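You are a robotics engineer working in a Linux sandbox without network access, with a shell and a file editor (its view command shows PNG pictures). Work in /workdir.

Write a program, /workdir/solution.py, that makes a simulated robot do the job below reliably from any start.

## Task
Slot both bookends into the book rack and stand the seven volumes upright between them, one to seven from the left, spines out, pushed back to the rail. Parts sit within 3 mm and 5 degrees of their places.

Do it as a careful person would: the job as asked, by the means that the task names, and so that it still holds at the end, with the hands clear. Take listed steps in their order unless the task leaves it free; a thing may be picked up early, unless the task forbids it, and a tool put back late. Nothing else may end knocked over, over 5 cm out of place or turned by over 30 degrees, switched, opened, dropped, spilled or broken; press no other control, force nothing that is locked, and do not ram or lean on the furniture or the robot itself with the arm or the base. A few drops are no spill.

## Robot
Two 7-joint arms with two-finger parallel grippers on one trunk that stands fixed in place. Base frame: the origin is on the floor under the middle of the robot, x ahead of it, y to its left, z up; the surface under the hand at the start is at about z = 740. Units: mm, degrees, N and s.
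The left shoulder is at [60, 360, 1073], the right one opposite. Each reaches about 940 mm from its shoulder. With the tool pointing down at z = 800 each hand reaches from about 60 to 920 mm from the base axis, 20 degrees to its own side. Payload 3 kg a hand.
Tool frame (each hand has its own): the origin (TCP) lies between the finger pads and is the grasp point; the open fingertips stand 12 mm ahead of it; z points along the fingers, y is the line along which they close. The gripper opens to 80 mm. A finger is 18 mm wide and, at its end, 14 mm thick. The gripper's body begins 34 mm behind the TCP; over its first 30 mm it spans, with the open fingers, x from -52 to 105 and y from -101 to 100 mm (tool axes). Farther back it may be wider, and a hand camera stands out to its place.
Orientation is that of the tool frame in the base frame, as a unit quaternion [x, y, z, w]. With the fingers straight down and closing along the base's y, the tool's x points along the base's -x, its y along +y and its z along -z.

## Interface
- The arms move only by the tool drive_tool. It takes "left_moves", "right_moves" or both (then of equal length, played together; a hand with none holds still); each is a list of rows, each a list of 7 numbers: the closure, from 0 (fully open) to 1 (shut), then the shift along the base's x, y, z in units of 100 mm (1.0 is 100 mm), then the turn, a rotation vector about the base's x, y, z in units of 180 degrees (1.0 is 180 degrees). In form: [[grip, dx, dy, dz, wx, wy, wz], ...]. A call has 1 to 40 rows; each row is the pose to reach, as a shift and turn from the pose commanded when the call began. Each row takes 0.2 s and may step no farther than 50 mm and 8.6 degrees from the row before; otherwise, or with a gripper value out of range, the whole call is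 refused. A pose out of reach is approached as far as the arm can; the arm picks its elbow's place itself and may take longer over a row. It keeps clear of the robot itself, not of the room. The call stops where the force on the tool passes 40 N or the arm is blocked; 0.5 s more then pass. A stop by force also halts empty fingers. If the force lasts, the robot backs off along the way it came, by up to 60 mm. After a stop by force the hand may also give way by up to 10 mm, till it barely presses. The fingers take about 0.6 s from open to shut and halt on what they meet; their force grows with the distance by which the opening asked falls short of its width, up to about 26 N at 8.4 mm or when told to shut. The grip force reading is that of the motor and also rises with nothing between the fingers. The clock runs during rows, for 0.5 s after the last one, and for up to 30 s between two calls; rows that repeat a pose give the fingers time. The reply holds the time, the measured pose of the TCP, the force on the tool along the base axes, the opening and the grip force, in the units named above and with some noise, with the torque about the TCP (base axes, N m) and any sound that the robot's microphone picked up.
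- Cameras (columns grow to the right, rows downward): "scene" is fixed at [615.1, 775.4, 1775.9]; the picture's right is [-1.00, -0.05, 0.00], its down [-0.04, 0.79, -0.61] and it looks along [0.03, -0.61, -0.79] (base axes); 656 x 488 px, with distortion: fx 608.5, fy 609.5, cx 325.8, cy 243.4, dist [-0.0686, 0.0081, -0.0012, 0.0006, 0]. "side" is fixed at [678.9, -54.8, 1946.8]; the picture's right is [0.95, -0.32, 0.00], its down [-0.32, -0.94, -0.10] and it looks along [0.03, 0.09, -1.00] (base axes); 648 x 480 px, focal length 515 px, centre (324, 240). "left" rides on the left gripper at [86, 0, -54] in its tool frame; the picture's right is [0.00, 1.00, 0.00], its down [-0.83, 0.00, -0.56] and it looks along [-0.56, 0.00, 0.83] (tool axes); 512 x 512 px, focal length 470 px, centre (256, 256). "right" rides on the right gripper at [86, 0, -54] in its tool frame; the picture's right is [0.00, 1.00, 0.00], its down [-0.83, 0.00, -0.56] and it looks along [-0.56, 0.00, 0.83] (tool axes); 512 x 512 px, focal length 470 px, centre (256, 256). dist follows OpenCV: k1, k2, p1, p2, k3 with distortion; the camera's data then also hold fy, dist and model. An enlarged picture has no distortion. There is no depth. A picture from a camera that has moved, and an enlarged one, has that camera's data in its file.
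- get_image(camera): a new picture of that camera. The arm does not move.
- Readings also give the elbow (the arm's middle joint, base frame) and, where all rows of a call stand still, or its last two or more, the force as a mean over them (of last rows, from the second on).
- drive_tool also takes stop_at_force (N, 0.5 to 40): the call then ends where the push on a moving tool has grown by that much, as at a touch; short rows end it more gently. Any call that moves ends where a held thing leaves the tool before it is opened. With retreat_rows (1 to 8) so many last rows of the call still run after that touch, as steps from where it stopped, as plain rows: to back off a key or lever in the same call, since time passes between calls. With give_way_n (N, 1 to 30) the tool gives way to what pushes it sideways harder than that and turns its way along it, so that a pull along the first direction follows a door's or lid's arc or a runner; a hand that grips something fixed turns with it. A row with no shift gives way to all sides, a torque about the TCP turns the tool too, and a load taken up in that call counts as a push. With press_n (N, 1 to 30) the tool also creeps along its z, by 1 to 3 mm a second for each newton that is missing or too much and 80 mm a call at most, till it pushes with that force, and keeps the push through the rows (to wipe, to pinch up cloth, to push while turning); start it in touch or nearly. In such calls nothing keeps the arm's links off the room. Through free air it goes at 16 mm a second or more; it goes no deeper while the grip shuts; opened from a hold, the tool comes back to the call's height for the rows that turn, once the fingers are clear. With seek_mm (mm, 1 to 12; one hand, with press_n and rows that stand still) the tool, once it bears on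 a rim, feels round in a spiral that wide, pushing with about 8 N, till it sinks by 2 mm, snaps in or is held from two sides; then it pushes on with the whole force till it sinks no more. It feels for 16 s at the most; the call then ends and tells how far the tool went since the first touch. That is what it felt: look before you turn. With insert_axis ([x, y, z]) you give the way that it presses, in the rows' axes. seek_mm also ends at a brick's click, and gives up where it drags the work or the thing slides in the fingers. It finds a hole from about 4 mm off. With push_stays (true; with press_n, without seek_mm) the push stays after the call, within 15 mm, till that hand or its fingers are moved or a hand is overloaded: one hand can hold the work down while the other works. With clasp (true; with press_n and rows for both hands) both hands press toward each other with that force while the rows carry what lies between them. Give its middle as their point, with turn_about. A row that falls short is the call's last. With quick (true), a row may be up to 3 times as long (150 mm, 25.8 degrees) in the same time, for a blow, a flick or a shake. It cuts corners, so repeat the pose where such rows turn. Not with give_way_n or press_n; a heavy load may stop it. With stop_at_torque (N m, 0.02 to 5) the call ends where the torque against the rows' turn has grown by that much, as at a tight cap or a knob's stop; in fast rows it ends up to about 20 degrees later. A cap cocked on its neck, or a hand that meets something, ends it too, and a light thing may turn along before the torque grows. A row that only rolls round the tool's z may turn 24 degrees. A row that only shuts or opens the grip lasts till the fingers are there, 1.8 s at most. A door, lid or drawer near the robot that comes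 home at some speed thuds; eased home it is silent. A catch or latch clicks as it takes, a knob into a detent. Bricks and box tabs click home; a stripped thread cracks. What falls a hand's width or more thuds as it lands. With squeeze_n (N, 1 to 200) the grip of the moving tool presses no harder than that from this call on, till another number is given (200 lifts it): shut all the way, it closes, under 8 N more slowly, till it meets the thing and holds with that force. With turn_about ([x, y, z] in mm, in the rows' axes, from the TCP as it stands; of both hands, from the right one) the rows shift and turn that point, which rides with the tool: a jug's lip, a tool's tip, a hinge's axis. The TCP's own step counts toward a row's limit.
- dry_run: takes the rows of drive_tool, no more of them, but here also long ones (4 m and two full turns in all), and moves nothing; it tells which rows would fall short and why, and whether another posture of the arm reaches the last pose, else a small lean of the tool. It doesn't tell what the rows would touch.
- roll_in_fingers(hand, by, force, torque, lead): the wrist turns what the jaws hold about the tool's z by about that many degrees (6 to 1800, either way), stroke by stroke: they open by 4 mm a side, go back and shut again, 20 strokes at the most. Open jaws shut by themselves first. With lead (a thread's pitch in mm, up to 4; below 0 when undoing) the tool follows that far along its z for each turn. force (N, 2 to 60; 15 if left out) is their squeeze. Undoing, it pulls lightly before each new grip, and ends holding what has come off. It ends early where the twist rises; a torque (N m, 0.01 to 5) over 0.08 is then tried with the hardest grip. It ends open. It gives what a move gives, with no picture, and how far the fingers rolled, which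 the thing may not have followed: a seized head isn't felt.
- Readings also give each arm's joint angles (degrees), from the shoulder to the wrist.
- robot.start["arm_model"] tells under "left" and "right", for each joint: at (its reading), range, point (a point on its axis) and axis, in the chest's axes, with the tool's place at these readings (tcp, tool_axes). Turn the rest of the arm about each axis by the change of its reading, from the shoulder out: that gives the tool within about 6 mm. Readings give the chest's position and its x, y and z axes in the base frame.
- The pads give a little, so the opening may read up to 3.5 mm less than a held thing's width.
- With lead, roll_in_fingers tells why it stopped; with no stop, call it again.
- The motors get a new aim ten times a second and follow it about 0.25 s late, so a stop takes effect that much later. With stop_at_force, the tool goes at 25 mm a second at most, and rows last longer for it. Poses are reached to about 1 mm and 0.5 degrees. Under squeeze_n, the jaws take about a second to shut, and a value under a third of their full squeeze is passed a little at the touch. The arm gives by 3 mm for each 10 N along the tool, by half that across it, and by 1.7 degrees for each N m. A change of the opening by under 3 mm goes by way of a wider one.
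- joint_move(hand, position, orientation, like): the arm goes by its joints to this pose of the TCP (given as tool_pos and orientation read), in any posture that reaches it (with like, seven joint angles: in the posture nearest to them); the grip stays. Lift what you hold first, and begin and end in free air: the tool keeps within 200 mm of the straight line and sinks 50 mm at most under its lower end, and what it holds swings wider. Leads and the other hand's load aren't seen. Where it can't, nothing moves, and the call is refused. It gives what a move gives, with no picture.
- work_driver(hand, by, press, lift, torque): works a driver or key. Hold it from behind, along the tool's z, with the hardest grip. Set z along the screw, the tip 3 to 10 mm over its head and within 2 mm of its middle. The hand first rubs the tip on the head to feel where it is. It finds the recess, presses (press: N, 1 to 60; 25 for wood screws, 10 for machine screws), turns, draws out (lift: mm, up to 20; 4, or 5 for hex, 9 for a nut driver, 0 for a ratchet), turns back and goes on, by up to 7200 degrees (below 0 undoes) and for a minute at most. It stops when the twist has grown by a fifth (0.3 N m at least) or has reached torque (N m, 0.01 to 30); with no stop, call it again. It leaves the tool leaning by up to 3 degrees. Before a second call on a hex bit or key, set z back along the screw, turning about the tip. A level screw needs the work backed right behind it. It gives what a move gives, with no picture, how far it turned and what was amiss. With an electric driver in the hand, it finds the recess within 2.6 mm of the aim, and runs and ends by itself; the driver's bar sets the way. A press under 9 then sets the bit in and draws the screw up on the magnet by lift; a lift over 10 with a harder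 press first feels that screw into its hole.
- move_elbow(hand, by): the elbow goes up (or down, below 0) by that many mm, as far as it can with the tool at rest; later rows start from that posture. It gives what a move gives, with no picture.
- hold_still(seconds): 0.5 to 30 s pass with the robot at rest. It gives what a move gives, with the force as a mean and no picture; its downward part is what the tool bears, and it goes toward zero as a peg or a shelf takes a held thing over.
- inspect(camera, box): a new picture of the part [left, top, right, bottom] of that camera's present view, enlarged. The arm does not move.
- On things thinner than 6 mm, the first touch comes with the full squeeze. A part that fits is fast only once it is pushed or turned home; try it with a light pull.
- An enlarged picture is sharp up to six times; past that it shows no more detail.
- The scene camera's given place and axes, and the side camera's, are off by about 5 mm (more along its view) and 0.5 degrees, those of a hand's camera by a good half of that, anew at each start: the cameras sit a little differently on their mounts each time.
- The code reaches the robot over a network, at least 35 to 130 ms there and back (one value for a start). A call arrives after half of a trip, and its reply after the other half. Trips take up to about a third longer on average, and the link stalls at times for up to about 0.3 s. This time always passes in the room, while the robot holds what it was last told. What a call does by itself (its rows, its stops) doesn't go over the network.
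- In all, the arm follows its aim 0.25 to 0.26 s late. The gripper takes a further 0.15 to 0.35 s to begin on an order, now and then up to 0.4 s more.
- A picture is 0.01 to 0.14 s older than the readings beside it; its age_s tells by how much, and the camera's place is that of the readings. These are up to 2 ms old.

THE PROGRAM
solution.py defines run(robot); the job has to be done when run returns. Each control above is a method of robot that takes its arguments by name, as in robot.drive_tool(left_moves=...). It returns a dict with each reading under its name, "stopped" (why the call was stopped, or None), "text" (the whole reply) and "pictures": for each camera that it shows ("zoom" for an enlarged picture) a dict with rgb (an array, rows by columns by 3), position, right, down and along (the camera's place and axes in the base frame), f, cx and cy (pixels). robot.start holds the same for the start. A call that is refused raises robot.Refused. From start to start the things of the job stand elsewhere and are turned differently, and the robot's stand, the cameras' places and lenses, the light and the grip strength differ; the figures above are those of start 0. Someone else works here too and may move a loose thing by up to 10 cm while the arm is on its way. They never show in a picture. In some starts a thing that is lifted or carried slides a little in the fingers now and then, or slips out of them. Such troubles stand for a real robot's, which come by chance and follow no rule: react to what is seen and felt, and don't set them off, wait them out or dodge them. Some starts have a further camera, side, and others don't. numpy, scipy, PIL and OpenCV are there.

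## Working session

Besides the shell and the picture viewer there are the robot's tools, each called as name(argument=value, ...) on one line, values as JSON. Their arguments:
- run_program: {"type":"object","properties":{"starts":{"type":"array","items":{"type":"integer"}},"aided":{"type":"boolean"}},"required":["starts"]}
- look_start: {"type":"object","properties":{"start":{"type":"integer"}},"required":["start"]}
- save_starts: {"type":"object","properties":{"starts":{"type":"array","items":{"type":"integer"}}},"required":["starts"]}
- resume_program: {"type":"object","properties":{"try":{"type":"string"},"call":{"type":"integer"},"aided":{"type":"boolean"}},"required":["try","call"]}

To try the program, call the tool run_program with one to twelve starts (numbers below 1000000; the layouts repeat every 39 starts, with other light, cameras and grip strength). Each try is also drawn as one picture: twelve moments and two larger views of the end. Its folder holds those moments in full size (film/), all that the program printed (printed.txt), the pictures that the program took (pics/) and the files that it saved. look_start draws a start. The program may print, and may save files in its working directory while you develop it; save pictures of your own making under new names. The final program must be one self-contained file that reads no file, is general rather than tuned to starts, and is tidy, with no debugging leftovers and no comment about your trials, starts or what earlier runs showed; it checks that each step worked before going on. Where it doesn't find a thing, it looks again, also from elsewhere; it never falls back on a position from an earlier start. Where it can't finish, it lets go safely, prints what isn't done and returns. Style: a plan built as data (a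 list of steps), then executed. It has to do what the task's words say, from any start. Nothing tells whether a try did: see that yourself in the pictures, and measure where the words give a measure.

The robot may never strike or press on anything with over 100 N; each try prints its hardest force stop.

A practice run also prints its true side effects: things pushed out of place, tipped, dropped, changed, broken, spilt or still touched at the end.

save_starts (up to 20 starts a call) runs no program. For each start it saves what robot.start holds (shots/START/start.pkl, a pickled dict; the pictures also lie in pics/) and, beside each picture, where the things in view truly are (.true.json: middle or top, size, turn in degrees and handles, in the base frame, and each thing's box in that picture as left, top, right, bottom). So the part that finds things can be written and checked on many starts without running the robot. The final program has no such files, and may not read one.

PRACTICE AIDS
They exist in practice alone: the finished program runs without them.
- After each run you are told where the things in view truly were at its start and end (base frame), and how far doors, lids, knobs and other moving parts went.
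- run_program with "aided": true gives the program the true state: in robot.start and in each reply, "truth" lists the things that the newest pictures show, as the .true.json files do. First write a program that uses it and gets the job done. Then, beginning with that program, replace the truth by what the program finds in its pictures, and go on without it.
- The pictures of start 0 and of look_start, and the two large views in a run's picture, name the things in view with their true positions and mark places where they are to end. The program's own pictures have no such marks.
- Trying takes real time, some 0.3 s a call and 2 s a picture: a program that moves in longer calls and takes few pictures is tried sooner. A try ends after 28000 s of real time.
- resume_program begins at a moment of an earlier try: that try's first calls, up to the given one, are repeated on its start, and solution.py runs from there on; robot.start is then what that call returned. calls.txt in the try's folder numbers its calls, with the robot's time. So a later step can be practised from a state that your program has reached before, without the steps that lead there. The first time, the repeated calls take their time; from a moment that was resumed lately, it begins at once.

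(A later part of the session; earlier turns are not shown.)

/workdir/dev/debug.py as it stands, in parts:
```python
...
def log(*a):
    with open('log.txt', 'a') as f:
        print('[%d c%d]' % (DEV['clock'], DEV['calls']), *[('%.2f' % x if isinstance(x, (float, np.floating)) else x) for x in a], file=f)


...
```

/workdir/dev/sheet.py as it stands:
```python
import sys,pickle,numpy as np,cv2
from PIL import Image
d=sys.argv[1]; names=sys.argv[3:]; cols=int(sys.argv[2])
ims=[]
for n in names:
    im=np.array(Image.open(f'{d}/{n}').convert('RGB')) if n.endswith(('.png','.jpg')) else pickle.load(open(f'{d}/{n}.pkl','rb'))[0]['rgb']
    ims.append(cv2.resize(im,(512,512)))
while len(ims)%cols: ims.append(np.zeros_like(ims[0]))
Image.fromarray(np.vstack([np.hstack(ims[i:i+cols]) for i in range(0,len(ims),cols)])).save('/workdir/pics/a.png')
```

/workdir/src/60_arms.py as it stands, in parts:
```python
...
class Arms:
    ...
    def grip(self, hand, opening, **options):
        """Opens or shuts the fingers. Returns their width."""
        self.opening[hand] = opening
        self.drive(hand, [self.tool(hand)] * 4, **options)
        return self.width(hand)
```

View /workdir/runs/018_start83/film.png

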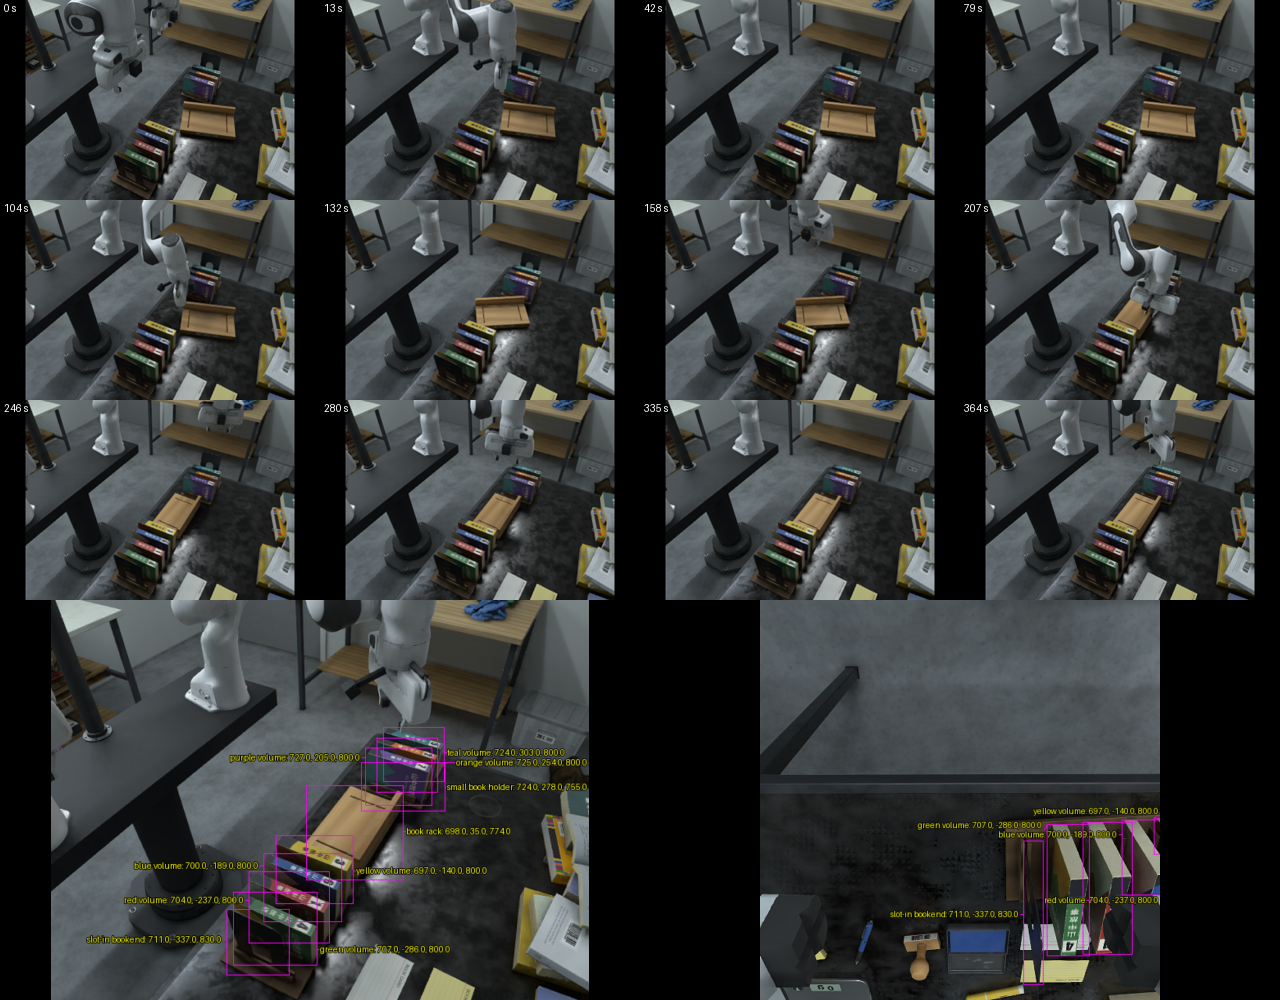

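```bash
cd /workdir; grep -E "tip|insert|TROUBLE|  rack|take|measure|bookend" runs/018_start90/log.txt | cut -c1-170; echo; grep -E "tip|insert|TROUBLE" runs/018_start101/log.txt | head -12| cut -c1-170; echo; grep -E "insert" runs/01[678]*/log.txt | awk '{print $1,$4,$5}' | sed 's/runs.//; s/.log.txt:[^ ]*//' | awk '{a[$1]=a[$1]" ("$2","$3")"} END{for(k in a) print k,a[k]}' | sort
```

```text
[36 c24] measure 6 [ 840.1   40.6  740.  -115.2] 1.00 1.00 MISS [-0.9  0.6  0. ] yaw -0.2 tilt 0 [-0.9  1.9  5.7  0.2  0.1 -0.1] [ 1.6 -0.6  3.2 -0.  -0.1 -0.4]
[63 c34] == find the left bookend
[78 c38] bookend left 24.45 MISS [ 1.2 -0.2  0.5] yaw -0.4 tilt 1
[78 c38] == find the right bookend
[85 c42] bookend right 29.72 MISS [-0.4  0.8  0.4] yaw 0.4 tilt 1
[155 c72] measure 6 [ 775.9  104.6  740.  -155.7] 1.00 1.00 MISS [-1.1  0.6  0. ] yaw 0.3 tilt 0 [-1.   0.5  5.5  0.   0.  -0. ] [ 2.3 -1.   2.8 -0.  -0.3 -0.4]
[235 c108] measure 6 [690.8  56.1 740.  -90.4] 0.99 1.00 MISS [-0.2  0.1  0. ] yaw -0.4 tilt 0 [-0.8  1.3  5.6  0.1  0.   0. ] [ 1.9 -0.4  2.9 -0.  -0.2 -0.3]
[235 c108] == slot the left bookend
[247 c113] bookend left 24.11 MISS [0.7 0.1 0.5] yaw -0.4 tilt 1
[258 c118]   take left -0.47 1.60 [-1.2, -1.8, 0.3] [-0.32, 0.07, 0.08]
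[266 c123]   rack [-0.6 -0.1 -0.1] 0.99 MISS [-0.4  0.8  0. ] yaw -0.5 tilt 0
[271 c126]   rack [ 0.4 -0.4 -0.1] 1.00 MISS [-0.7  0.3  0. ] yaw -0.6 tilt 0
[271 c126]   tip -0.49 0.50 MISS [ 0.8  0.2 -0.1] yaw -0.5 tilt 0
[286 c132]   insert 0 10.73 [-0.1, -0.1, -0.9] [-0.03, -0.04, 0.01]
[306 c144]   insert 1.20 11.22 [1.8, 1.4, -2.7] [0.2, -0.15, 0.0]
[313 c149]   insert -1.20 -0.24 [-1.0, -1.2, -2.7] [0.01, 0.25, -0.01]
[319 c154]   insert 2.40 0.22 [-0.5, 0.3, -0.6] [0.06, 0.06, 0.02]
[328 c162]   insert -2.40 0.36 [1.1, 0.3, -0.5] [0.01, -0.01, 0.0]
[330 c163] TROUBLE the left bookend does not go into its slot
[349 c176] measure 3 [690.7  55.9 740.  -90.3] 0.98 1.00 MISS [-0.3 -0.1  0. ] yaw -0.3 tilt 0 [-0.8  1.3  5.6  0.1  0.   0. ] [ 1.3 -0.6  2.7 -0.  -0.1 -0.2]
[361 c182]   rack [-0.7 -0.  -0.1] 0.99 MISS [-0.3  0.6  0. ] yaw -0.4 tilt 0
[366 c185]   rack [ 0.2 -0.5 -0. ] 1.00 MISS [-0.9  0.4  0. ] yaw -0.4 tilt 0
[366 c185]   tip -0.00 -2.25 MISS [-0.6  0.6  0.9] yaw -0.3 tilt 1
[381 c191]   insert 0 13.78 [1.1, 0.3, -1.4] [-0.01, -0.16, 0.01]
[387 c195]   insert 1.20 -2.47 [-0.2, 0.3, -2.1] [-0.06, 0.22, -0.03]
[405 c206]   insert -1.20 8.50 [2.9, -1.4, -2.8] [-0.3, -0.27, -0.03]
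[425 c218]   insert 2.40 11.50 [1.1, 2.0, -1.8] [0.31, -0.09, 0.04]
[436 c227]   insert -2.40 0.67 [0.0, 0.1, -0.4] [0.0, 0.18, -0.01]
[437 c228] TROUBLE the left bookend does not go into its slot
[458 c242] measure 3 [690.5  56.  740.  -90.2] 0.98 1.00 MISS [-0.5  1.   0. ] yaw -0.2 tilt 0 [-0.8  1.3  5.6  0.1  0.   0. ] [ 1.5 -0.4  2.7 -0.  -0.1 -0.3]
[468 c246]   rack [-0.3 -0.1 -0.1] 0.99 MISS [-0.6  1.3  0. ] yaw -0.3 tilt 0
[473 c249]   rack [-0.2 -0.6 -0.1] 1.00 MISS [-1.1  1.4  0. ] yaw -0.4 tilt 0
[473 c249]   tip -0.28 -2.25 MISS [-1.7  0.5  1. ] yaw -0.1 tilt 2
[492 c260]   insert 0 15.13 [1.6, -0.8, -2.5] [-0.13, -0.27, 0.01]
[497 c263] == slot the right bookend
[503 c267] bookend right 29.85 MISS [-0.5  0.4  0.5] yaw 0.4 tilt 1
[516 c272]   take right -2.50 2.00 [-0.2, 2.0, -0.2] [0.24, -0.05, 0.08]
[523 c276]   rack [0.5 1.2 0.2] 1.00 MISS [ 0.1 -0.1  0. ] yaw -0.2 tilt 0
[528 c279]   rack [ 0.  -0.3  0.1] 1.00 MISS [-0.3 -0.1  0. ] yaw -0.1 tilt 0
[528 c279]   tip -0.23 1.25 MISS [1.  0.4 0.6] yaw -0.1 tilt 0
[546 c289]   insert 0 11.12 [1.5, -0.7, -2.3] [0.02, -0.13, -0.04]
[552 c293]   insert 1.20 -0.29 [-1.1, -0.7, -1.8] [-0.06, 0.32, -0.07]
[558 c297]   insert -1.20 0.22 [-0.4, -0.1, -2.2] [0.01, 0.09, -0.03]
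[563 c301]   insert 2.40 0.12 [-1.1, -0.5, -0.5] [-0.01, 0.1, 0.02]
[573 c310]   insert -2.40 0.32 [0.9, 0.5, 0.6] [-0.04, -0.02, 0.04]
[574 c311] TROUBLE the right bookend does not go into its slot
[593 c323] measure 3 [690.4  55.8 740.  -90.2] 0.99 1.00 MISS [-0.6 -0.2  0. ] yaw -0.2 tilt 0 [-0.8  1.3  5.6  0.1  0.   0. ] [ 1.5 -0.4  2.7 -0.  -0.1 -0.3]
[604 c328]   rack [0.  0.5 0. ] 1.00 MISS [-0.1 -0.2  0. ] yaw -0.2 tilt 0
[610 c331]   rack [-0.1 -0.3  0.1] 1.00 MISS [-0.3 -0.   0. ] yaw -0.0 tilt 0
[610 c331]   tip -0.58 -3.00 MISS [-0.1  0.6  1. ] yaw -0.2 tilt 2
[625 c339]   insert 0 9.01 [2.0, 0.7, -2.2] [0.16, -0.21, -0.02]
[635 c348]   insert 1.20 0.35 [0.0, 0.5, -1.5] [0.05, 0.14, 0.02]
[653 c359]   insert -1.20 7.81 [2.0, -1.0, -2.3] [-0.2, -0.16, -0.07]
[659 c363]   insert 2.40 0.32 [-0.5, 0.9, -1.9] [0.01, 0.25, -0.01]
[665 c367]   insert -2.40 0.82 [-0.6, -0.9, -2.2] [-0.01, 0.02, 0.01]
[666 c368] TROUBLE the right bookend does not go into its slot
[685 c380] measure 3 [690.3  55.8 740.  -90.2] 0.99 1.00 MISS [-0.7 -0.2  0. ] yaw -0.2 tilt 0 [-0.8  1.3  5.6  0.1  0.   0. ] [ 1.5 -0.4  2.7 -0.  -0.1 -0.3]
[696 c385]   rack [0.1 0.3 0. ] 1.00 MISS [-0.3 -0.3  0. ] yaw -0.2 tilt 0
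[701 c388]   rack [-0.3  0.2  0.1] 1.00 MISS [-0.1 -0.   0. ] yaw -0.1 tilt 0
[701 c388]   tip -0.09 -3.50 MISS [-2.   0.3  1.2] yaw -0.5 tilt 3
[714 c394]   insert 0 6.68 [1.5, 1.2, -2.5] [0.08, -0.29, -0.01]
[725 c403]   insert 1.20 0.91 [0.7, 0.3, -1.5] [0.0, 0.04, -0.02]
[732 c408]   insert -1.20 1.16 [-0.7, -0.4, -2.9] [0.02, 0.08, -0.01]
[740 c415]   insert 2.40 1.21 [-0.1, -0.8, -1.4] [-0.02, 0.04, 0.0]
[746 c419]   insert -2.40 1.09 [-0.2, 0.6, -1.3] [0.04, 0.06, -0.01]
[747 c420] TROUBLE the right bookend does not go into its slot

[173 c78]   tip 1.37 1.25 MISS [ 0.9 -1.5  0.1] yaw -0.0 tilt 0
[189 c85]   insert 0 16.23 [0.5, 0.5, -1.8] [-0.05, -0.07, 0.03]
[226 c106]   tip 0.12 0.50 MISS [ 0.9  0.1 -0.3] yaw -0.1 tilt 0
[242 c113]   insert 0 10.25 [1.8, 0.4, -2.2] [0.02, -0.1, 0.0]
[259 c121]   insert 1.20 9.27 [1.0, 1.5, -2.4] [0.25, -0.18, -0.02]
[279 c133]   insert -1.20 9.88 [1.2, 0.0, -2.1] [-0.18, -0.19, -0.07]
[285 c137]   insert 2.40 0.02 [-0.4, 0.1, -0.7] [0.0, 0.09, -0.01]
[290 c140]   insert -2.40 0.05 [0.8, 0.1, -1.9] [-0.03, 0.02, -0.01]
[291 c141] TROUBLE the right bookend does not go into its slot
[325 c159]   tip 0.59 -4.25 MISS [-0.8 -0.9  0.7] yaw 0.1 tilt 1
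[342 c166]   insert 0 19.22 [1.1, 1.2, -1.9] [-0.02, -0.16, -0.01]
[605 c304] TROUBLE volume 3 is not seen in the left hand

016_start1  (0,19.42) (0,18.91)
016_start2  (0,18.85) (0,19.08)
016_start26  (0,-0.13) (1.20,18.78) (0,19.09)
016_start3  (0,19.00) (0,19.51)
016_start7  (0,19.11) (0,18.73)
016_start9  (0,0.24) (1.20,18.92) (0,18.69)
017_start1  (0,18.75) (0,19.23)
017_start2  (0,19.01) (0,19.25)
017_start26  (0,19.02) (0,19.21)
017_start3  (0,18.99) (0,19.32)
018_start101  (0,16.23) (0,10.25) (1.20,9.27) (-1.20,9.88) (2.40,0.02) (-2.40,0.05) (0,19.22)
018_start105  (0,19.22) (0,19.09)
018_start108  (0,19.51) (0,19.34)
018_start109  (0,18.97) (0,19.03)
018_start111  (0,18.82) (0,18.63)
018_start112  (0,19.01) (0,19.17)
018_start113  (0,19.21) (0,19.17)
018_start89  (0,18.96) (0,18.79)
018_start90  (0,10.73) (1.20,11.22) (-1.20,-0.24) (2.40,0.22) (-2.40,0.36) (0,13.78) (1.20,-2.47) (-1.20,8.50) (2.40,11.50) (-2.40,0.67) (0,15.13) (0,11.12) (1.20,-0.29) (-1.20,0.22) (2.40,0.12) (-2.40,0.32) (0,9.01) (1.20,0.35) (-1.20,7.81) (2.40,0.32) (-2.40,0.82) (0,6.68) (1.20,0.91) (-1.20,1.16) (2.40,1.21) (-2.40,1.09)
018_start94  (0,19.37) (0,19.00)
018_start98  (0,19.25) (0,18.99)
```

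```bash
cd /workdir; sed -n '124,133p;280,290p' runs/018_start90/replies.txt | cut -c1-210; echo;  sed -n '107,114p;160,167p' runs/018_start101/replies.txt | cut -c1-210; echo; sed -n '88,98p' runs/017_start26/replies.txt | cut -c1-210; grep -h "take left\|take right" runs/01[78]*/log.txt | wc -l; for d in runs/01[78]*; do echo -n "$d "; grep -E "'w', (1\.[5-9]|2\.[0-3])," $d/replies.txt | head -1 | sed "s/.*'w', //" | cut -c1-12; done
```

```text
124 268.1 drive_tool  ('l', 5, [666.4, 125.2, 968.4], 'w', 1.6, 45.2, 'F', [0.1, 0.0, -1.2], 'T', [-0.01, 0.07, 0.01]) 
125 271.6 drive_tool  ('l', 14, [666.5, 125.9, 926.2], 'w', 1.6, 44.4, 'F', [-0.6, 0.7, -1.7], 'T', [-0.02, 0.04, 0.02]) 
126 None get_image left 
127 273.2 drive_tool  ('l', 4, [661.3, 138.3, 925.2], 'w', 1.6, 45.3, 'F', [0.2, 0.3, -1.9], 'T', [0.0, 0.05, -0.02]) 
128 274.0 drive_tool  ('l', 1, [662.4, 138.5, 925.5], 'w', 1.6, 44.9, 'F', [-0.9, 0.2, -2.5], 'T', [0.02, 0.05, -0.02]) 
129 276.8 drive_tool  ('l', 11, [663.0, 138.1, 914.3], 'w', 1.6, 44.8, 'F', [0.8, 0.4, -1.8], 'T', [0.0, 0.05, -0.03]) 
130 279.2 drive_tool  ('l', 9, [655.4, 139.3, 915.3], 'w', 1.6, 45.1, 'F', [2.0, 0.1, -0.9], 'T', [-0.09, -0.25, 0.03]) 
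131 284.1 drive_tool  ('l', 21, [663.5, 138.3, 912.7], 'w', 1.6, 44.6, 'F', [3.5, -0.5, -0.7], 'T', [-0.01, -0.51, 0.0]) 
132 286.0 drive_tool  ('l', 18, [663.1, 138.7, 907.1], 'w', 1.6, 45.2, 'F', [-0.1, -0.1, -0.9], 'T', [-0.03, -0.04, 0.01]) stopped in row 7 (left hand): the force on the tool changed by as much
133 287.6 drive_tool  ('l', 5, [662.7, 138.4, 925.4], 'w', 1.6, 45.4, 'F', [0.1, -0.8, -1.1], 'T', [0.01, 0.06, -0.02]) 
280 529.9 drive_tool  ('r', 4, [659.2, -25.9, 922.8], 'w', 2.0, 44.9, 'F', [0.9, -0.6, -2.3], 'T', [-0.03, 0.04, -0.01]) 
281 530.7 drive_tool  ('r', 1, [659.6, -27.0, 923.2], 'w', 2.0, 44.8, 'F', [0.2, -0.3, -2.0], 'T', [-0.01, 0.07, -0.02]) 
282 531.5 drive_tool  ('r', 1, [659.2, -25.6, 922.7], 'w', 2.0, 45.1, 'F', [0.1, -0.2, -1.7], 'T', [0.01, 0.06, 0.01]) 
283 532.4 drive_tool  ('r', 1, [659.3, -27.0, 923.0], 'w', 2.0, 45.1, 'F', [-0.7, 0.2, -1.5], 'T', [0.02, 0.04, 0.01]) 
284 533.2 drive_tool  ('r', 1, [659.3, -26.9, 922.9], 'w', 2.0, 44.8, 'F', [0.2, -0.2, -1.6], 'T', [0.0, 0.03, -0.03]) 
285 534.0 drive_tool  ('r', 1, [660.2, -25.7, 923.5], 'w', 2.0, 45.5, 'F', [0.2, 1.3, -1.2], 'T', [0.03, 0.15, 0.02]) 
286 536.8 drive_tool  ('r', 11, [660.3, -26.6, 913.3], 'w', 2.0, 44.4, 'F', [-0.5, -0.2, -1.7], 'T', [0.02, 0.1, -0.03]) 
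287 539.2 drive_tool  ('r', 9, [652.5, -26.3, 912.6], 'w', 2.0, 45.2, 'F', [3.4, 0.0, -0.8], 'T', [0.03, -0.42, -0.04]) 
288 544.0 drive_tool  ('r', 21, [660.9, -26.8, 910.4], 'w', 2.0, 44.9, 'F', [2.6, -0.6, -1.9], 'T', [0.01, -0.52, -0.01]) 
289 546.2 drive_tool  ('r', 18, [659.8, -27.4, 904.3], 'w', 2.0, 44.5, 'F', [1.5, -0.7, -2.3], 'T', [0.02, -0.13, -0.04]) stopped in row 8 (right hand): the force on the tool changed by as muc
290 547.8 drive_tool  ('r', 5, [658.7, -26.9, 924.5], 'w', 2.0, 45.7, 'F', [0.5, 0.2, -1.7], 'T', [-0.02, 0.03, 0.0]) 

107 228.6 drive_tool  ('r', 4, [726.9, -59.9, 924.3], 'w', 1.7, 43.1, 'F', [-0.1, -0.4, -1.8], 'T', [0.04, 0.06, -0.02]) 
108 229.4 drive_tool  ('r', 1, [726.9, -59.7, 923.5], 'w', 1.7, 43.1, 'F', [-0.1, -0.2, -1.7], 'T', [-0.04, 0.04, 0.0]) 
109 230.2 drive_tool  ('r', 1, [728.0, -60.0, 923.7], 'w', 1.7, 42.9, 'F', [-0.3, 0.5, -1.6], 'T', [0.02, 0.08, 0.01]) 
110 233.1 drive_tool  ('r', 11, [727.2, -60.3, 913.9], 'w', 1.7, 43.2, 'F', [0.0, 0.1, -1.9], 'T', [0.03, 0.08, 0.01]) 
111 235.3 drive_tool  ('r', 8, [720.3, -61.6, 914.4], 'w', 1.7, 43.0, 'F', [2.3, 0.6, -2.2], 'T', [0.18, -0.35, -0.02]) 
112 240.1 drive_tool  ('r', 21, [729.6, -59.2, 912.0], 'w', 1.7, 43.3, 'F', [2.9, 1.4, -3.1], 'T', [0.13, -0.44, -0.03]) 
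113 242.1 drive_tool  ('r', 18, [728.7, -59.4, 907.2], 'w', 1.7, 42.7, 'F', [1.8, 0.4, -2.2], 'T', [0.02, -0.1, 0.0]) stopped in row 7 (right hand): the force on the tool changed by as muc
114 243.8 drive_tool  ('r', 5, [728.2, -59.9, 925.9], 'w', 1.7, 43.1, 'F', [0.4, -1.2, -2.8], 'T', [-0.02, 0.05, -0.02]) 
160 326.6 drive_tool  ('r', 3, [731.1, -59.1, 924.7], 'w', 1.7, 42.9, 'F', [-1.0, -0.9, -1.3], 'T', [-0.01, 0.05, -0.01]) 
161 327.4 drive_tool  ('r', 1, [731.2, -59.2, 924.8], 'w', 1.7, 43.1, 'F', [-0.5, 0.4, -2.0], 'T', [0.0, 0.05, -0.01]) 
162 328.2 drive_tool  ('r', 1, [732.0, -58.3, 925.1], 'w', 1.7, 43.5, 'F', [0.3, -0.1, -1.9], 'T', [0.0, 0.08, 0.0]) 
163 331.0 drive_tool  ('r', 11, [731.9, -59.5, 915.5], 'w', 1.7, 42.9, 'F', [0.2, 1.0, -1.9], 'T', [0.13, 0.1, -0.02]) 
164 333.4 drive_tool  ('r', 9, [724.2, -59.1, 914.5], 'w', 1.7, 43.2, 'F', [3.5, 0.5, -2.9], 'T', [-0.06, -0.45, -0.05]) 
165 338.1 drive_tool  ('r', 20, [733.5, -58.7, 912.3], 'w', 1.7, 43.3, 'F', [2.5, -0.3, -1.3], 'T', [0.01, -0.5, -0.05]) 
166 342.2 drive_tool  ('r', 18, [732.8, -58.3, 897.9], 'w', 1.7, 43.4, 'F', [1.1, 1.2, -1.9], 'T', [-0.02, -0.16, -0.01]) stopped in row 18 (right hand): the force on the tool changed by as mu
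167 343.7 drive_tool  ('r', 4, [732.9, -62.2, 897.5], 'w', 1.7, 43.2, 'F', [2.3, 1.1, -0.1], 'T', [0.0, -0.19, 0.0]) 

88 162.1 drive_tool  ('r', 5, [672.1, -109.4, 967.2], 'w', 1.7, 23.3, 'F', [-0.6, 0.9, -2.3], 'T', [-0.02, 0.06, 0.04]) 
89 165.5 drive_tool  ('r', 14, [671.5, -109.9, 926.7], 'w', 1.7, 23.2, 'F', [0.2, 0.4, -2.6], 'T', [0.0, 0.05, -0.01]) 
90 None get_image right 
91 167.1 drive_tool  ('r', 4, [664.0, -124.5, 927.0], 'w', 1.7, 22.9, 'F', [-0.1, -0.8, -1.7], 'T', [-0.03, 0.06, -0.02]) 
92 167.9 drive_tool  ('r', 1, [664.0, -125.5, 926.9], 'w', 1.7, 23.0, 'F', [0.5, -0.7, -1.2], 'T', [-0.03, 0.07, -0.02]) 
93 168.7 drive_tool  ('r', 1, [665.5, -125.4, 927.0], 'w', 1.7, 22.7, 'F', [-0.2, -0.7, -2.5], 'T', [-0.01, 0.07, 0.02]) 
94 171.5 drive_tool  ('r', 11, [666.2, -124.6, 915.8], 'w', 1.7, 23.1, 'F', [0.1, 0.3, -1.8], 'T', [-0.02, 0.13, 0.0]) 
95 174.1 drive_tool  ('r', 10, [658.1, -124.2, 917.7], 'w', 1.7, 22.8, 'F', [2.0, -1.1, 1.4], 'T', [-0.02, -0.32, -0.02]) 
96 178.5 drive_tool  ('r', 19, [666.2, -123.8, 911.8], 'w', 1.7, 22.9, 'F', [1.4, 0.0, -2.8], 'T', [0.05, -0.13, -0.01]) 
97 182.4 drive_tool  ('r', 18, [666.1, -124.5, 899.8], 'w', 1.7, 23.0, 'F', [0.6, 0.8, -2.5], 'T', [0.07, -0.09, -0.01]) stopped in row 17 (right hand): the force on the tool changed by as mu
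98 183.8 drive_tool  ('r', 4, [666.2, -127.6, 900.2], 'w', 1.7, 22.9, 'F', [0.1, 1.2, -1.4], 'T', [0.1, 0.0, -0.09]) 
31
runs/017_start1 1.8, 29.8, '
runs/017_start2 1.8, 22.0, '
runs/017_start26 1.9, 22.7, '
runs/017_start3 1.6, 22.4, '
runs/018_start101 1.7, 43.1, '
runs/018_start105 2.0, 23.0, '
runs/018_start108 2.2, 31.4, '
runs/018_start109 1.9, 25.4, '
runs/018_start111 1.8, 29.9, '
runs/018_start112 1.9, 25.4, '
runs/018_start113 1.7, 25.5, '
runs/018_start83 1.8, 37.7, '
runs/018_start89 1.8, 25.6, '
runs/018_start90 1.6, 44.8, '
runs/018_start94 1.9, 26.8, '
runs/018_start98 1.7, 32.7, '
```

```bash
cd /workdir; grep -A40 "stand volume 2" runs/018_start101/log.txt | cut -c1-170 | head -32; ls runs/018_start101/pics/*.png | tail -22 | xargs -n1 basename | tr '\n' ' '; cat dev/hist.py
```

```text
[445 c221] == stand volume 2
[450 c225] volume 2 0.84 [ 1.3 -0.6 -0.4] MISS [ 0.  -0.8  0.5] yaw -0.1 tilt 90
[454 c229]   again 0.98 [ 0.2 -0.3  0.2]
[460 c231]   take 2 0.10 18.70 [0.3, 1.9, 0.6] [0.13, 0.01, -0.07]
[476 c238]   hold 0.95 [-0.3 -0.9  0.5  0.1] 18.70 MISS [-0.3 -0.2 -0.8] yaw -0.6 tilt 45
[484 c241]   take 2 0.99 19.00 [0.2, -0.5, 0.5] [-0.02, 0.02, -0.01]
[501 c249]   hold 0.98 [-0.1  0.2  0.4  0.1] 18.90 MISS [ 0.3  0.5 -1.5] yaw 0.1 tilt 0
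[501 c249]   rack [-0.6  1.   0. ] 1.00 MISS [-1.  -0.2  0. ] yaw -0.1 tilt 0
[527 c263]   down 4.60 [ 0.8  0.5 -1.1] [0.6, -0.4, 0.1] [-0.04, 0.06, 0.0]
[541 c268]   push 0.26 [-2.1, -0.2, 0.6]
[548 c274]   rack [ 0.3 -1.1  0.3] 1.00 MISS [-2.  -0.7  0. ] yaw 0.2 tilt 0
[548 c274]   stands 1 0.97 [-0.7  0.2 -0.2] MISS [-1.6 -0.8 -0. ] yaw 0.2 tilt 0
[548 c274]   stands 2 0.98 [ 0.2  0.2 -0.1] MISS [-1.7 -0.3 -0. ] yaw 0.2 tilt 0
[548 c274] == stand volume 3
[552 c277] volume 3 0.91 [2.6 0.7 0. ] MISS [-0.2 -0.2  0.5] yaw 0.4 tilt 90
[559 c284]   again 0.97 [ 0.3  0.2 -0.2]
[565 c286]   take 3 -0.70 25.90 [-0.1, 0.6, 0.3] [0.03, -0.03, -0.03]
[582 c294]   hold 0.82 [ -0.4 -14.  -11.8   5.3] 25.20 MISS [ 0.6  5.9 14.8] yaw 0.2 tilt 53
[590 c297]   take 3 0.16 26.00 [1.2, 0.5, 0.2] [0.02, -0.04, -0.04]
[605 c304]   hold 0.68 [-0.8  1.8  4.2  2.8] 25.70 MISS [35.   5.5 23.8] yaw -0.6 tilt 39
[605 c304] TROUBLE volume 3 is not seen in the left hand
[627 c317] measure 3 [743.6  26.5 740.  -80. ] 0.98 0.00 MISS [-1.4 -0.5  0. ] yaw 0.0 tilt 0 [-0.3  0.4  2.3 -0.1  0.2  0.2] [ 0.1 -1.9  2.9  0.1  0.2  0.2]
[638 c322]   hold 0.68 [-1.4  2.   3.8  3. ] 25.70 MISS [34.7  4.7 22.9] yaw -0.0 tilt 39
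[638 c322] TROUBLE volume 3 is not seen in the left hand
[660 c336] measure 3 [743.6  26.6 740.  -79.9] 0.97 0.00 MISS [-1.4 -0.4  0. ] yaw 0.1 tilt 0 [-0.3  0.4  2.3 -0.1  0.2  0.2] [ 0.1 -1.9  2.9  0.1  0.2  0.2]
[671 c341]   hold 0.68 [-0.9  2.2  3.9  3.1] 25.70 MISS [34.6  4.6 23.1] yaw -0.1 tilt 39
[671 c341] TROUBLE volume 3 is not seen in the left hand
236_left.png 257_left.png 262_left.png 266_left.png 276_right.png 288_right.png 314_right.png 317_right.png 325_right.png 335_left.png 346_left.png 347_scene.png 355_right.png 357_right.png 359_right.png 364_left.png 365_scene.png 373_right.png 376_right.png 378_right.png 383_left.png 384_scene.png import sys,glob,json,numpy as np
# when did things change place between pictures
d=sys.argv[1]; last={}
for f in sorted(glob.glob(d+'/truth_*.json'),key=lambda f:int(f.split('_')[-1][:-5])):
    c=int(f.split('_')[-1][:-5])
    for t in json.load(open(f)):
        n=t['name']
        if not any(k in n for k in sys.argv[2:]): continue
        p=np.array(t['centre'])
        if n in last and np.abs(p-last[n][1]).max()>2: print(n,'call',last[n][0],'->',c,last[n][1],p,t.get('yaw'),t.get('tilt'))
        last[n]=(c,p)
```

```bash
cd /workdir; sed -n '284,304p' runs/018_start101/replies.txt | cut -c1-200; python dev/hist.py runs/018_start101 orange yellow rack;  python dev/sheet.py runs/018_start101/pics 3 325_right.png 335_left.png 346_left.png
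```

```text
284 None get_image right 
285 563.6 drive_tool  ('r', 18, [801.3, -148.0, 842.3], 'w', 31.8, 0.1, 'F', [-0.2, -1.1, 0.1], 'T', [-0.02, 0.0, 0.02]) 
286 565.4 drive_tool  ('r', 4, [801.3, -147.7, 842.4], 'w', 25.9, 42.2, 'F', [-0.1, 0.6, 0.3], 'T', [0.03, -0.03, -0.03]) 
287 567.2 drive_tool  ('r', 6, [800.5, -148.3, 882.7], 'w', 25.5, 43.0, 'F', [0.3, 1.4, -2.3], 'T', [0.21, -0.04, -0.08]) 
288 568.2 move_elbow  
289 570.2 drive_tool  ('r', 7, [801.1, -148.5, 1028.3], 'w', 25.5, 42.6, 'F', [0.8, -0.4, -2.8], 'T', [0.0, 0.01, -0.02]) 
290 575.2 drive_tool  ('r', 22, [608.5, -33.8, 1078.5], 'w', 25.2, 43.0, 'F', [0.3, -0.2, -3.5], 'T', [-0.12, 0.01, 0.03]) 
291 576.2 drive_tool  ('r', 2, [599.4, -29.4, 1080.6], 'w', 25.2, 42.8, 'F', [0.7, -0.3, -3.3], 'T', [-0.11, -0.03, -0.01]) 
292 581.1 drive_tool  ('l', 21, [600.8, 80.1, 1186.9], 'w', 56.0, 0.1, 'F', [0.2, 0.3, -0.7], 'T', [0.02, 0.02, 0.01]) 
293 582.1 drive_tool  ('l', 2, [600.5, 55.3, 1161.8], 'w', 56.0, 0.0, 'F', [-0.5, -0.1, -0.5], 'T', [0.0, -0.02, 0.01]) 
294 None get_image left 
295 584.4 drive_tool  ('l', 2, [599.3, 64.1, 1138.4], 'w', 56.0, 0.1, 'F', [-0.9, 0.1, -0.1], 'T', [0.02, 0.03, -0.02]) 
296 588.6 drive_tool  ('l', 18, [597.9, 38.3, 1115.4], 'w', 56.0, 0.0, 'F', [-0.7, 0.4, -0.3], 'T', [-0.01, 0.0, 0.0]) 
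297 590.4 drive_tool  ('l', 4, [598.9, 38.1, 1115.8], 'w', 26.0, 43.2, 'F', [1.2, 0.5, 0.2], 'T', [0.02, -0.04, -0.04]) 
298 592.2 drive_tool  ('r', 4, [599.5, -29.5, 1080.3], 'w', 48.5, 0.0, 'F', [0.1, -0.4, -0.1], 'T', [-0.04, -0.02, 0.01]) 
299 593.7 drive_tool  ('r', 4, [600.6, -92.4, 1144.4], 'w', 48.5, 0.1, 'F', [0.0, -0.6, 0.4], 'T', [0.01, 0.01, -0.01]) 
300 598.5 drive_tool  ('r', 21, [399.7, -430.4, 1099.1], 'w', 48.5, 0.1, 'F', [0.7, 0.0, 0.1], 'T', [0.01, 0.02, -0.01]) 
301 599.9 move_elbow  
302 600.9 move_elbow  
303 605.9 drive_tool  ('l', 22, [674.6, 33.1, 1072.4], 'w', 25.7, 43.0, 'F', [-0.6, 0.0, 0.5], 'T', [-0.01, 0.23, 0.04]) 
304 None get_image left 
book rack call 33 -> 47 [814.  38. 774.] [745.  27. 774.] -80.0 0
orange volume call 229 -> 238 [721. 267. 800.] [6.000e+02 1.000e+00 1.048e+03] -179.0 45
orange volume call 238 -> 249 [6.000e+02 1.000e+00 1.048e+03] [ 709.   63. 1010.] -80.0 0
orange volume call 249 -> 274 [ 709.   63. 1010.] [738.  74. 843.] -80.0 0
yellow volume call 284 -> 294 [ 801. -147.  800.] [ 599.    9. 1030.] 0.0 53
orange volume call 294 -> 304 [738.  74. 843.] [738.  68. 843.] -74.0 0
yellow volume call 294 -> 304 [ 599.    9. 1030.] [673.  33. 979.] -79.0 39
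yellow volume call 305 -> 313 [673.  33. 979.] [ 398.  430. 1007.] -90.0 39
yellow volume call 317 -> 322 [ 398.  429. 1007.] [674.  33. 980.] -80.0 39
yellow volume call 323 -> 331 [674.  33. 980.] [ 398.  430. 1007.] -90.0 39
yellow volume call 336 -> 341 [ 398.  430. 1007.] [673.  34. 979.] -80.0 39
```

View /workdir/pics/a.png

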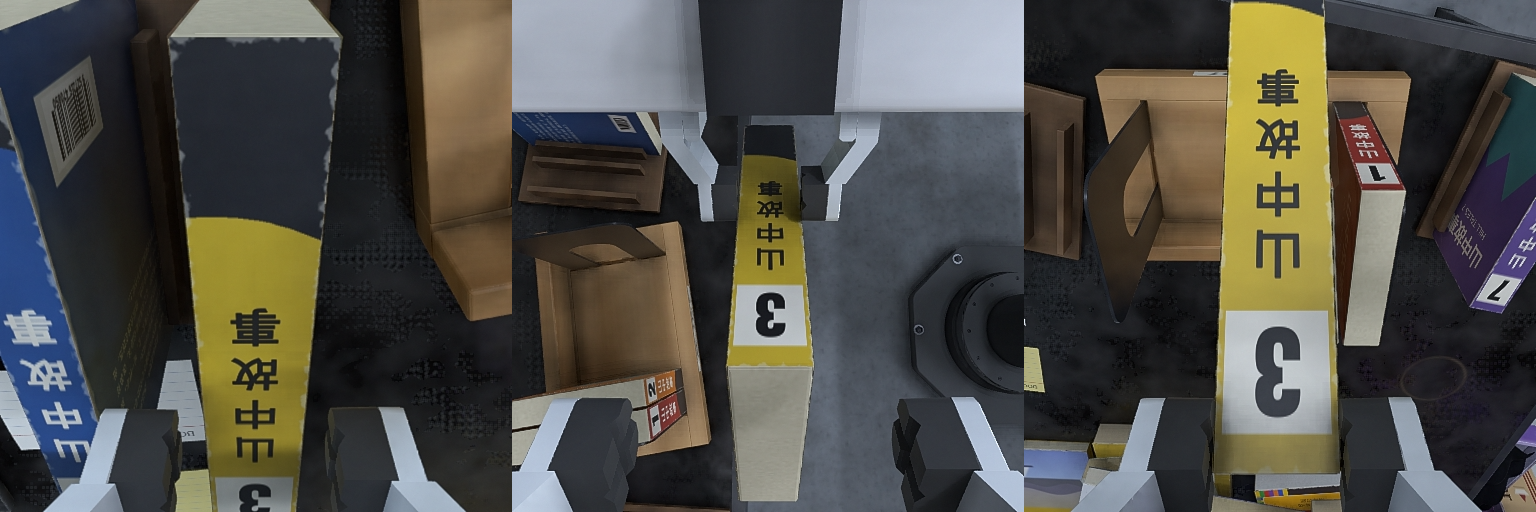

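```bash
cd /workdir
python - <<'EOF'
import glob,re,numpy as np
n=0
for f in sorted(glob.glob('runs/01[4-8]*/log.txt')):
    for l in open(f):
        if ' hold ' in l:
            n+=1
            a=[np.array(x.split(),float) for x in re.findall(r'\[([^\]c]*)\]',l)]
            if f>'runs/017' and (np.abs(a[0][1:]).max()>3.2 or (len(a)>1 and np.abs(a[1]).max()>3)): print(f[5:-8],l.strip())
        if ' tip ' in l and (abs(float(l.split()[3]))>1.5 or abs(float(l.split()[4]))>2): print(f[5:-8],l.strip())
print(n)
EOF
echo; grep -E "move rack|rail|  down [TF]|TROUBLE|measure" runs/018_start112/log.txt | cut -c1-125 | grep -v "rail" | awk '!/measure/{print} /measure/{print "      ->",$5,$6,$7,$8,$9}' | head -70
```

```text
016_start7 [112 c62]   tip 2.45 1.75 MISS [ 1.1 -2.7  0.1] yaw -0.3 tilt 0
018_start101 [325 c159]   tip 0.59 -4.25 MISS [-0.8 -0.9  0.7] yaw 0.1 tilt 1
018_start101 [582 c294]   hold 0.82 [ -0.4 -14.  -11.8   5.3] 25.20 MISS [ 0.6  5.9 14.8] yaw 0.2 tilt 53
018_start101 [605 c304]   hold 0.68 [-0.8  1.8  4.2  2.8] 25.70 MISS [35.   5.5 23.8] yaw -0.6 tilt 39
018_start101 [638 c322]   hold 0.68 [-1.4  2.   3.8  3. ] 25.70 MISS [34.7  4.7 22.9] yaw -0.0 tilt 39
018_start101 [671 c341]   hold 0.68 [-0.9  2.2  3.9  3.1] 25.70 MISS [34.6  4.6 23.1] yaw -0.1 tilt 39
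018_start109 [198 c91]   tip 2.09 1.25 MISS [2.6 0.3 0.1] yaw 0.5 tilt 0
018_start109 [256 c122]   tip 2.08 1.00 MISS [ 2.7  0.1 -0.5] yaw 0.3 tilt 0
018_start90 [366 c185]   tip -0.00 -2.25 MISS [-0.6  0.6  0.9] yaw -0.3 tilt 1
018_start90 [473 c249]   tip -0.28 -2.25 MISS [-1.7  0.5  1. ] yaw -0.1 tilt 2
018_start90 [610 c331]   tip -0.58 -3.00 MISS [-0.1  0.6  1. ] yaw -0.2 tilt 2
018_start90 [701 c388]   tip -0.09 -3.50 MISS [-2.   0.3  1.2] yaw -0.5 tilt 3
184

      -> [833.6 24.3 740. -79.7] 0.99
[107 c51] move rack left tow [-55.   59.1  61. ] [ 0.3  0.4 -0.9] [735.  -15.7 740.  -52.9]
[121 c55]   down False [823.4  29.9 761.5 -79.5] 42.20 [0.3, -0.6, 1.1] [0.13, 0.02, 0.06]
      -> [833.1 24.4 740. -79.7] 0.98
[165 c82] move rack left tow [-55.   59.1  61. ] [ 0.3  0.4 -0.9] [734.6 -15.6 740.  -52.8]
[180 c86]   down False [824.2  28.8 760.  -79.5] 42.10 [-0.4, 0.3, 0.4] [0.03, 0.01, 0.0]
      -> [833.2 24.5 740. -79.8] 0.99
[228 c118] move rack left tow [-55.   59.1  61. ] [ 0.3  0.4 -0.9] [734.6 -15.5 740.  -53. ]
[244 c122]   down False [824.4  28.8 760.1 -79.3] 42.40 [-0.1, -0.5, -0.2] [0.07, 0.04, 0.02]
      -> [833.1 24.4 740. -79.8] 0.98
[287 c149] move rack left tow [-55.   59.1  61. ] [ 0.3  0.4 -0.9] [734.5 -15.7 740.  -52.9]
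[302 c152]   down False [824.8  28.7 760.9 -79.6] 41.90 [-0.6, -1.0, 1.9] [0.27, 0.12, 0.02]
      -> [833.1 24.4 740. -79.8] 0.98
[351 c185] move rack left tow [-55.   59.1  61. ] [ 0.3  0.4 -0.9] [734.5 -15.7 740.  -52.9]
[365 c188]   down False [823.9  28.8 760.4 -79.8] 41.80 [-0.3, -1.5, 0.5] [0.13, 0.03, 0.01]
      -> [833. 24.3 740. -79.8] 0.98
[412 c217] move rack left tow [-55.   59.1  61. ] [ 0.3  0.4 -0.9] [734.4 -15.8 740.  -53. ]
[427 c221]   down False [824.   26.4 759.3 -79.6] 42.00 [-0.6, -0.8, -0.2] [0.01, 0.02, 0.01]
      -> [833. 24.4 740. -79.7] 0.98
[470 c249] move rack left tow [-55.   59.1  61. ] [ 0.3  0.4 -0.9] [734.4 -15.6 740.  -52.9]
[487 c254]   down False [823.8  28.1 759.7 -80. ] 42.10 [-0.6, -0.4, -0.2] [0.07, 0.03, 0.04]
      -> [833.2 24.3 740. -79.8] 0.98
[530 c280] move rack left tow [-55.   59.1  61. ] [ 0.3  0.4 -0.9] [734.6 -15.8 740.  -52.9]
[546 c284]   down False [823.8  27.7 761.1 -79.4] 41.90 [-1.0, -1.3, 0.8] [0.13, 0.06, 0.06]
      -> [833.2 24.4 740. -79.8] 0.99
[586 c312] TROUBLE the rack cannot be brought within reach of both hands
      -> [833.2 24.5 740. -79.8] 0.98
[630 c339] move rack left tow [-55.   59.1  61. ] [ 0.3  0.4 -0.9] [734.6 -15.6 740.  -52.9]
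[646 c343]   down False [824.2  29.3 759.5 -79.5] 42.00 [-0.1, -0.8, 2.1] [0.21, 0.09, -0.01]
      -> [833.2 24.6 740. -79.8] 0.98
[692 c373] move rack left tow [-55.   59.1  61. ] [ 0.3  0.4 -0.9] [734.6 -15.4 740.  -52.9]
[709 c377]   down False [824.4  28.2 759.1 -79.3] 42.10 [0.0, -0.8, 1.3] [0.16, 0.04, 0.03]
      -> [833.3 24.4 740. -79.8] 0.99
[759 c411] move rack left tow [-55.   59.1  61. ] [ 0.3  0.4 -0.9] [734.7 -15.7 740.  -53. ]
[777 c415]   down False [824.2  28.7 761.8 -79.1] 41.80 [0.2, -1.0, 1.2] [0.22, 0.06, 0.02]
      -> [833.3 24.3 740. -79.9] 0.98
[825 c446] move rack left tow [-55.   59.1  61. ] [ 0.3  0.4 -0.9] [734.6 -15.8 740.  -53.1]
[842 c450]   down False [824.2  27.9 759.3 -79.9] 41.90 [-1.3, -1.2, 1.4] [0.2, 0.04, 0.15]
      -> [833.4 24.4 740. -79.8] 0.99
[892 c483] move rack left tow [-55.   59.1  61. ] [ 0.3  0.4 -0.9] [734.8 -15.6 740.  -52.9]
[908 c488]   down False [824.2  28.3 761.2 -79.7] 42.00 [0.7, -1.0, -0.5] [0.08, 0.05, -0.06]
      -> [833.1 24.5 740. -79.8] 0.99
[953 c517] move rack left tow [-55.   59.1  61. ] [ 0.3  0.4 -0.9] [734.5 -15.6 740.  -52.9]
[969 c521]   down False [822.2  31.4 763.3 -79.4] 42.20 [-0.4, -0.7, 0.7] [0.03, -0.03, 0.02]
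      -> [833.2 24.7 740. -79.8] 0.99
[1016 c551] move rack left tow [-55.   59.1  61. ] [ 0.3  0.4 -0.9] [734.5 -15.3 740.  -53. ]
[1033 c555]   down False [823.8  28.7 760.2 -79.8] 41.90 [-1.1, 0.4, 0.4] [0.05, 0.02, 0.07]
      -> [833.2 24.3 740. -79.8] 0.99
[1080 c585] move rack left tow [-55.   59.1  61. ] [ 0.3  0.4 -0.9] [734.6 -15.8 740.  -53. ]
[1097 c589]   down False [824.   28.1 760.2 -79.6] 41.90 [0.4, 0.2, 0.2] [-0.01, -0.04, -0.03]
      -> [833.1 24.5 740. -79.7] 0.99
[1138 c618] TROUBLE the rack cannot be brought within reach of both hands
      -> [833.2 24.4 740. -79.8] 0.99
[1175 c639] move rack left tow [-55.   59.1  61. ] [ 0.3  0.4 -0.9] [734.6 -15.7 740.  -52.9]
[1190 c643]   down False [824.6  29.  758.7 -80. ] 42.10 [0.5, 0.4, 1.0] [0.07, 0.03, -0.01]
      -> [833.2 24.5 740. -79.8] 0.99
[1237 c674] move rack left tow [-55.   59.1  61. ] [ 0.3  0.4 -0.9] [734.6 -15.5 740.  -52.9]
[1262 c680]   down True [736.7 -12.8 741.8 -52.2] 21.60 [6.5, 3.9, 0.2] [-0.42, 0.2, 0.34]
      -> [736.8 -12.2 740. -51.8] 0.99
[1298 c704] move rack left lift [ 0. 61. 55.] [ 0.2  0.  -1. ] [710. -10. 755. -85.]
[1325 c712]   down True [710.4 -10.9 742.1 -84.8] 14.60 [0.4, 0.6, -5.7] [0.02, -0.43, 0.18]
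      -> [711.1 -12. 740. -84.6] 0.99
[2113 c1123] TROUBLE volume 7 met something on its way down
      -> [711.3 -12.4 740. -84.6] 0.92
[2153 c1150] TROUBLE volume 7 met something on its way down
      -> [711.2 -12.3 740. -84.6] 0.92
[2197 c1181] TROUBLE volume 7 met something on its way down
```

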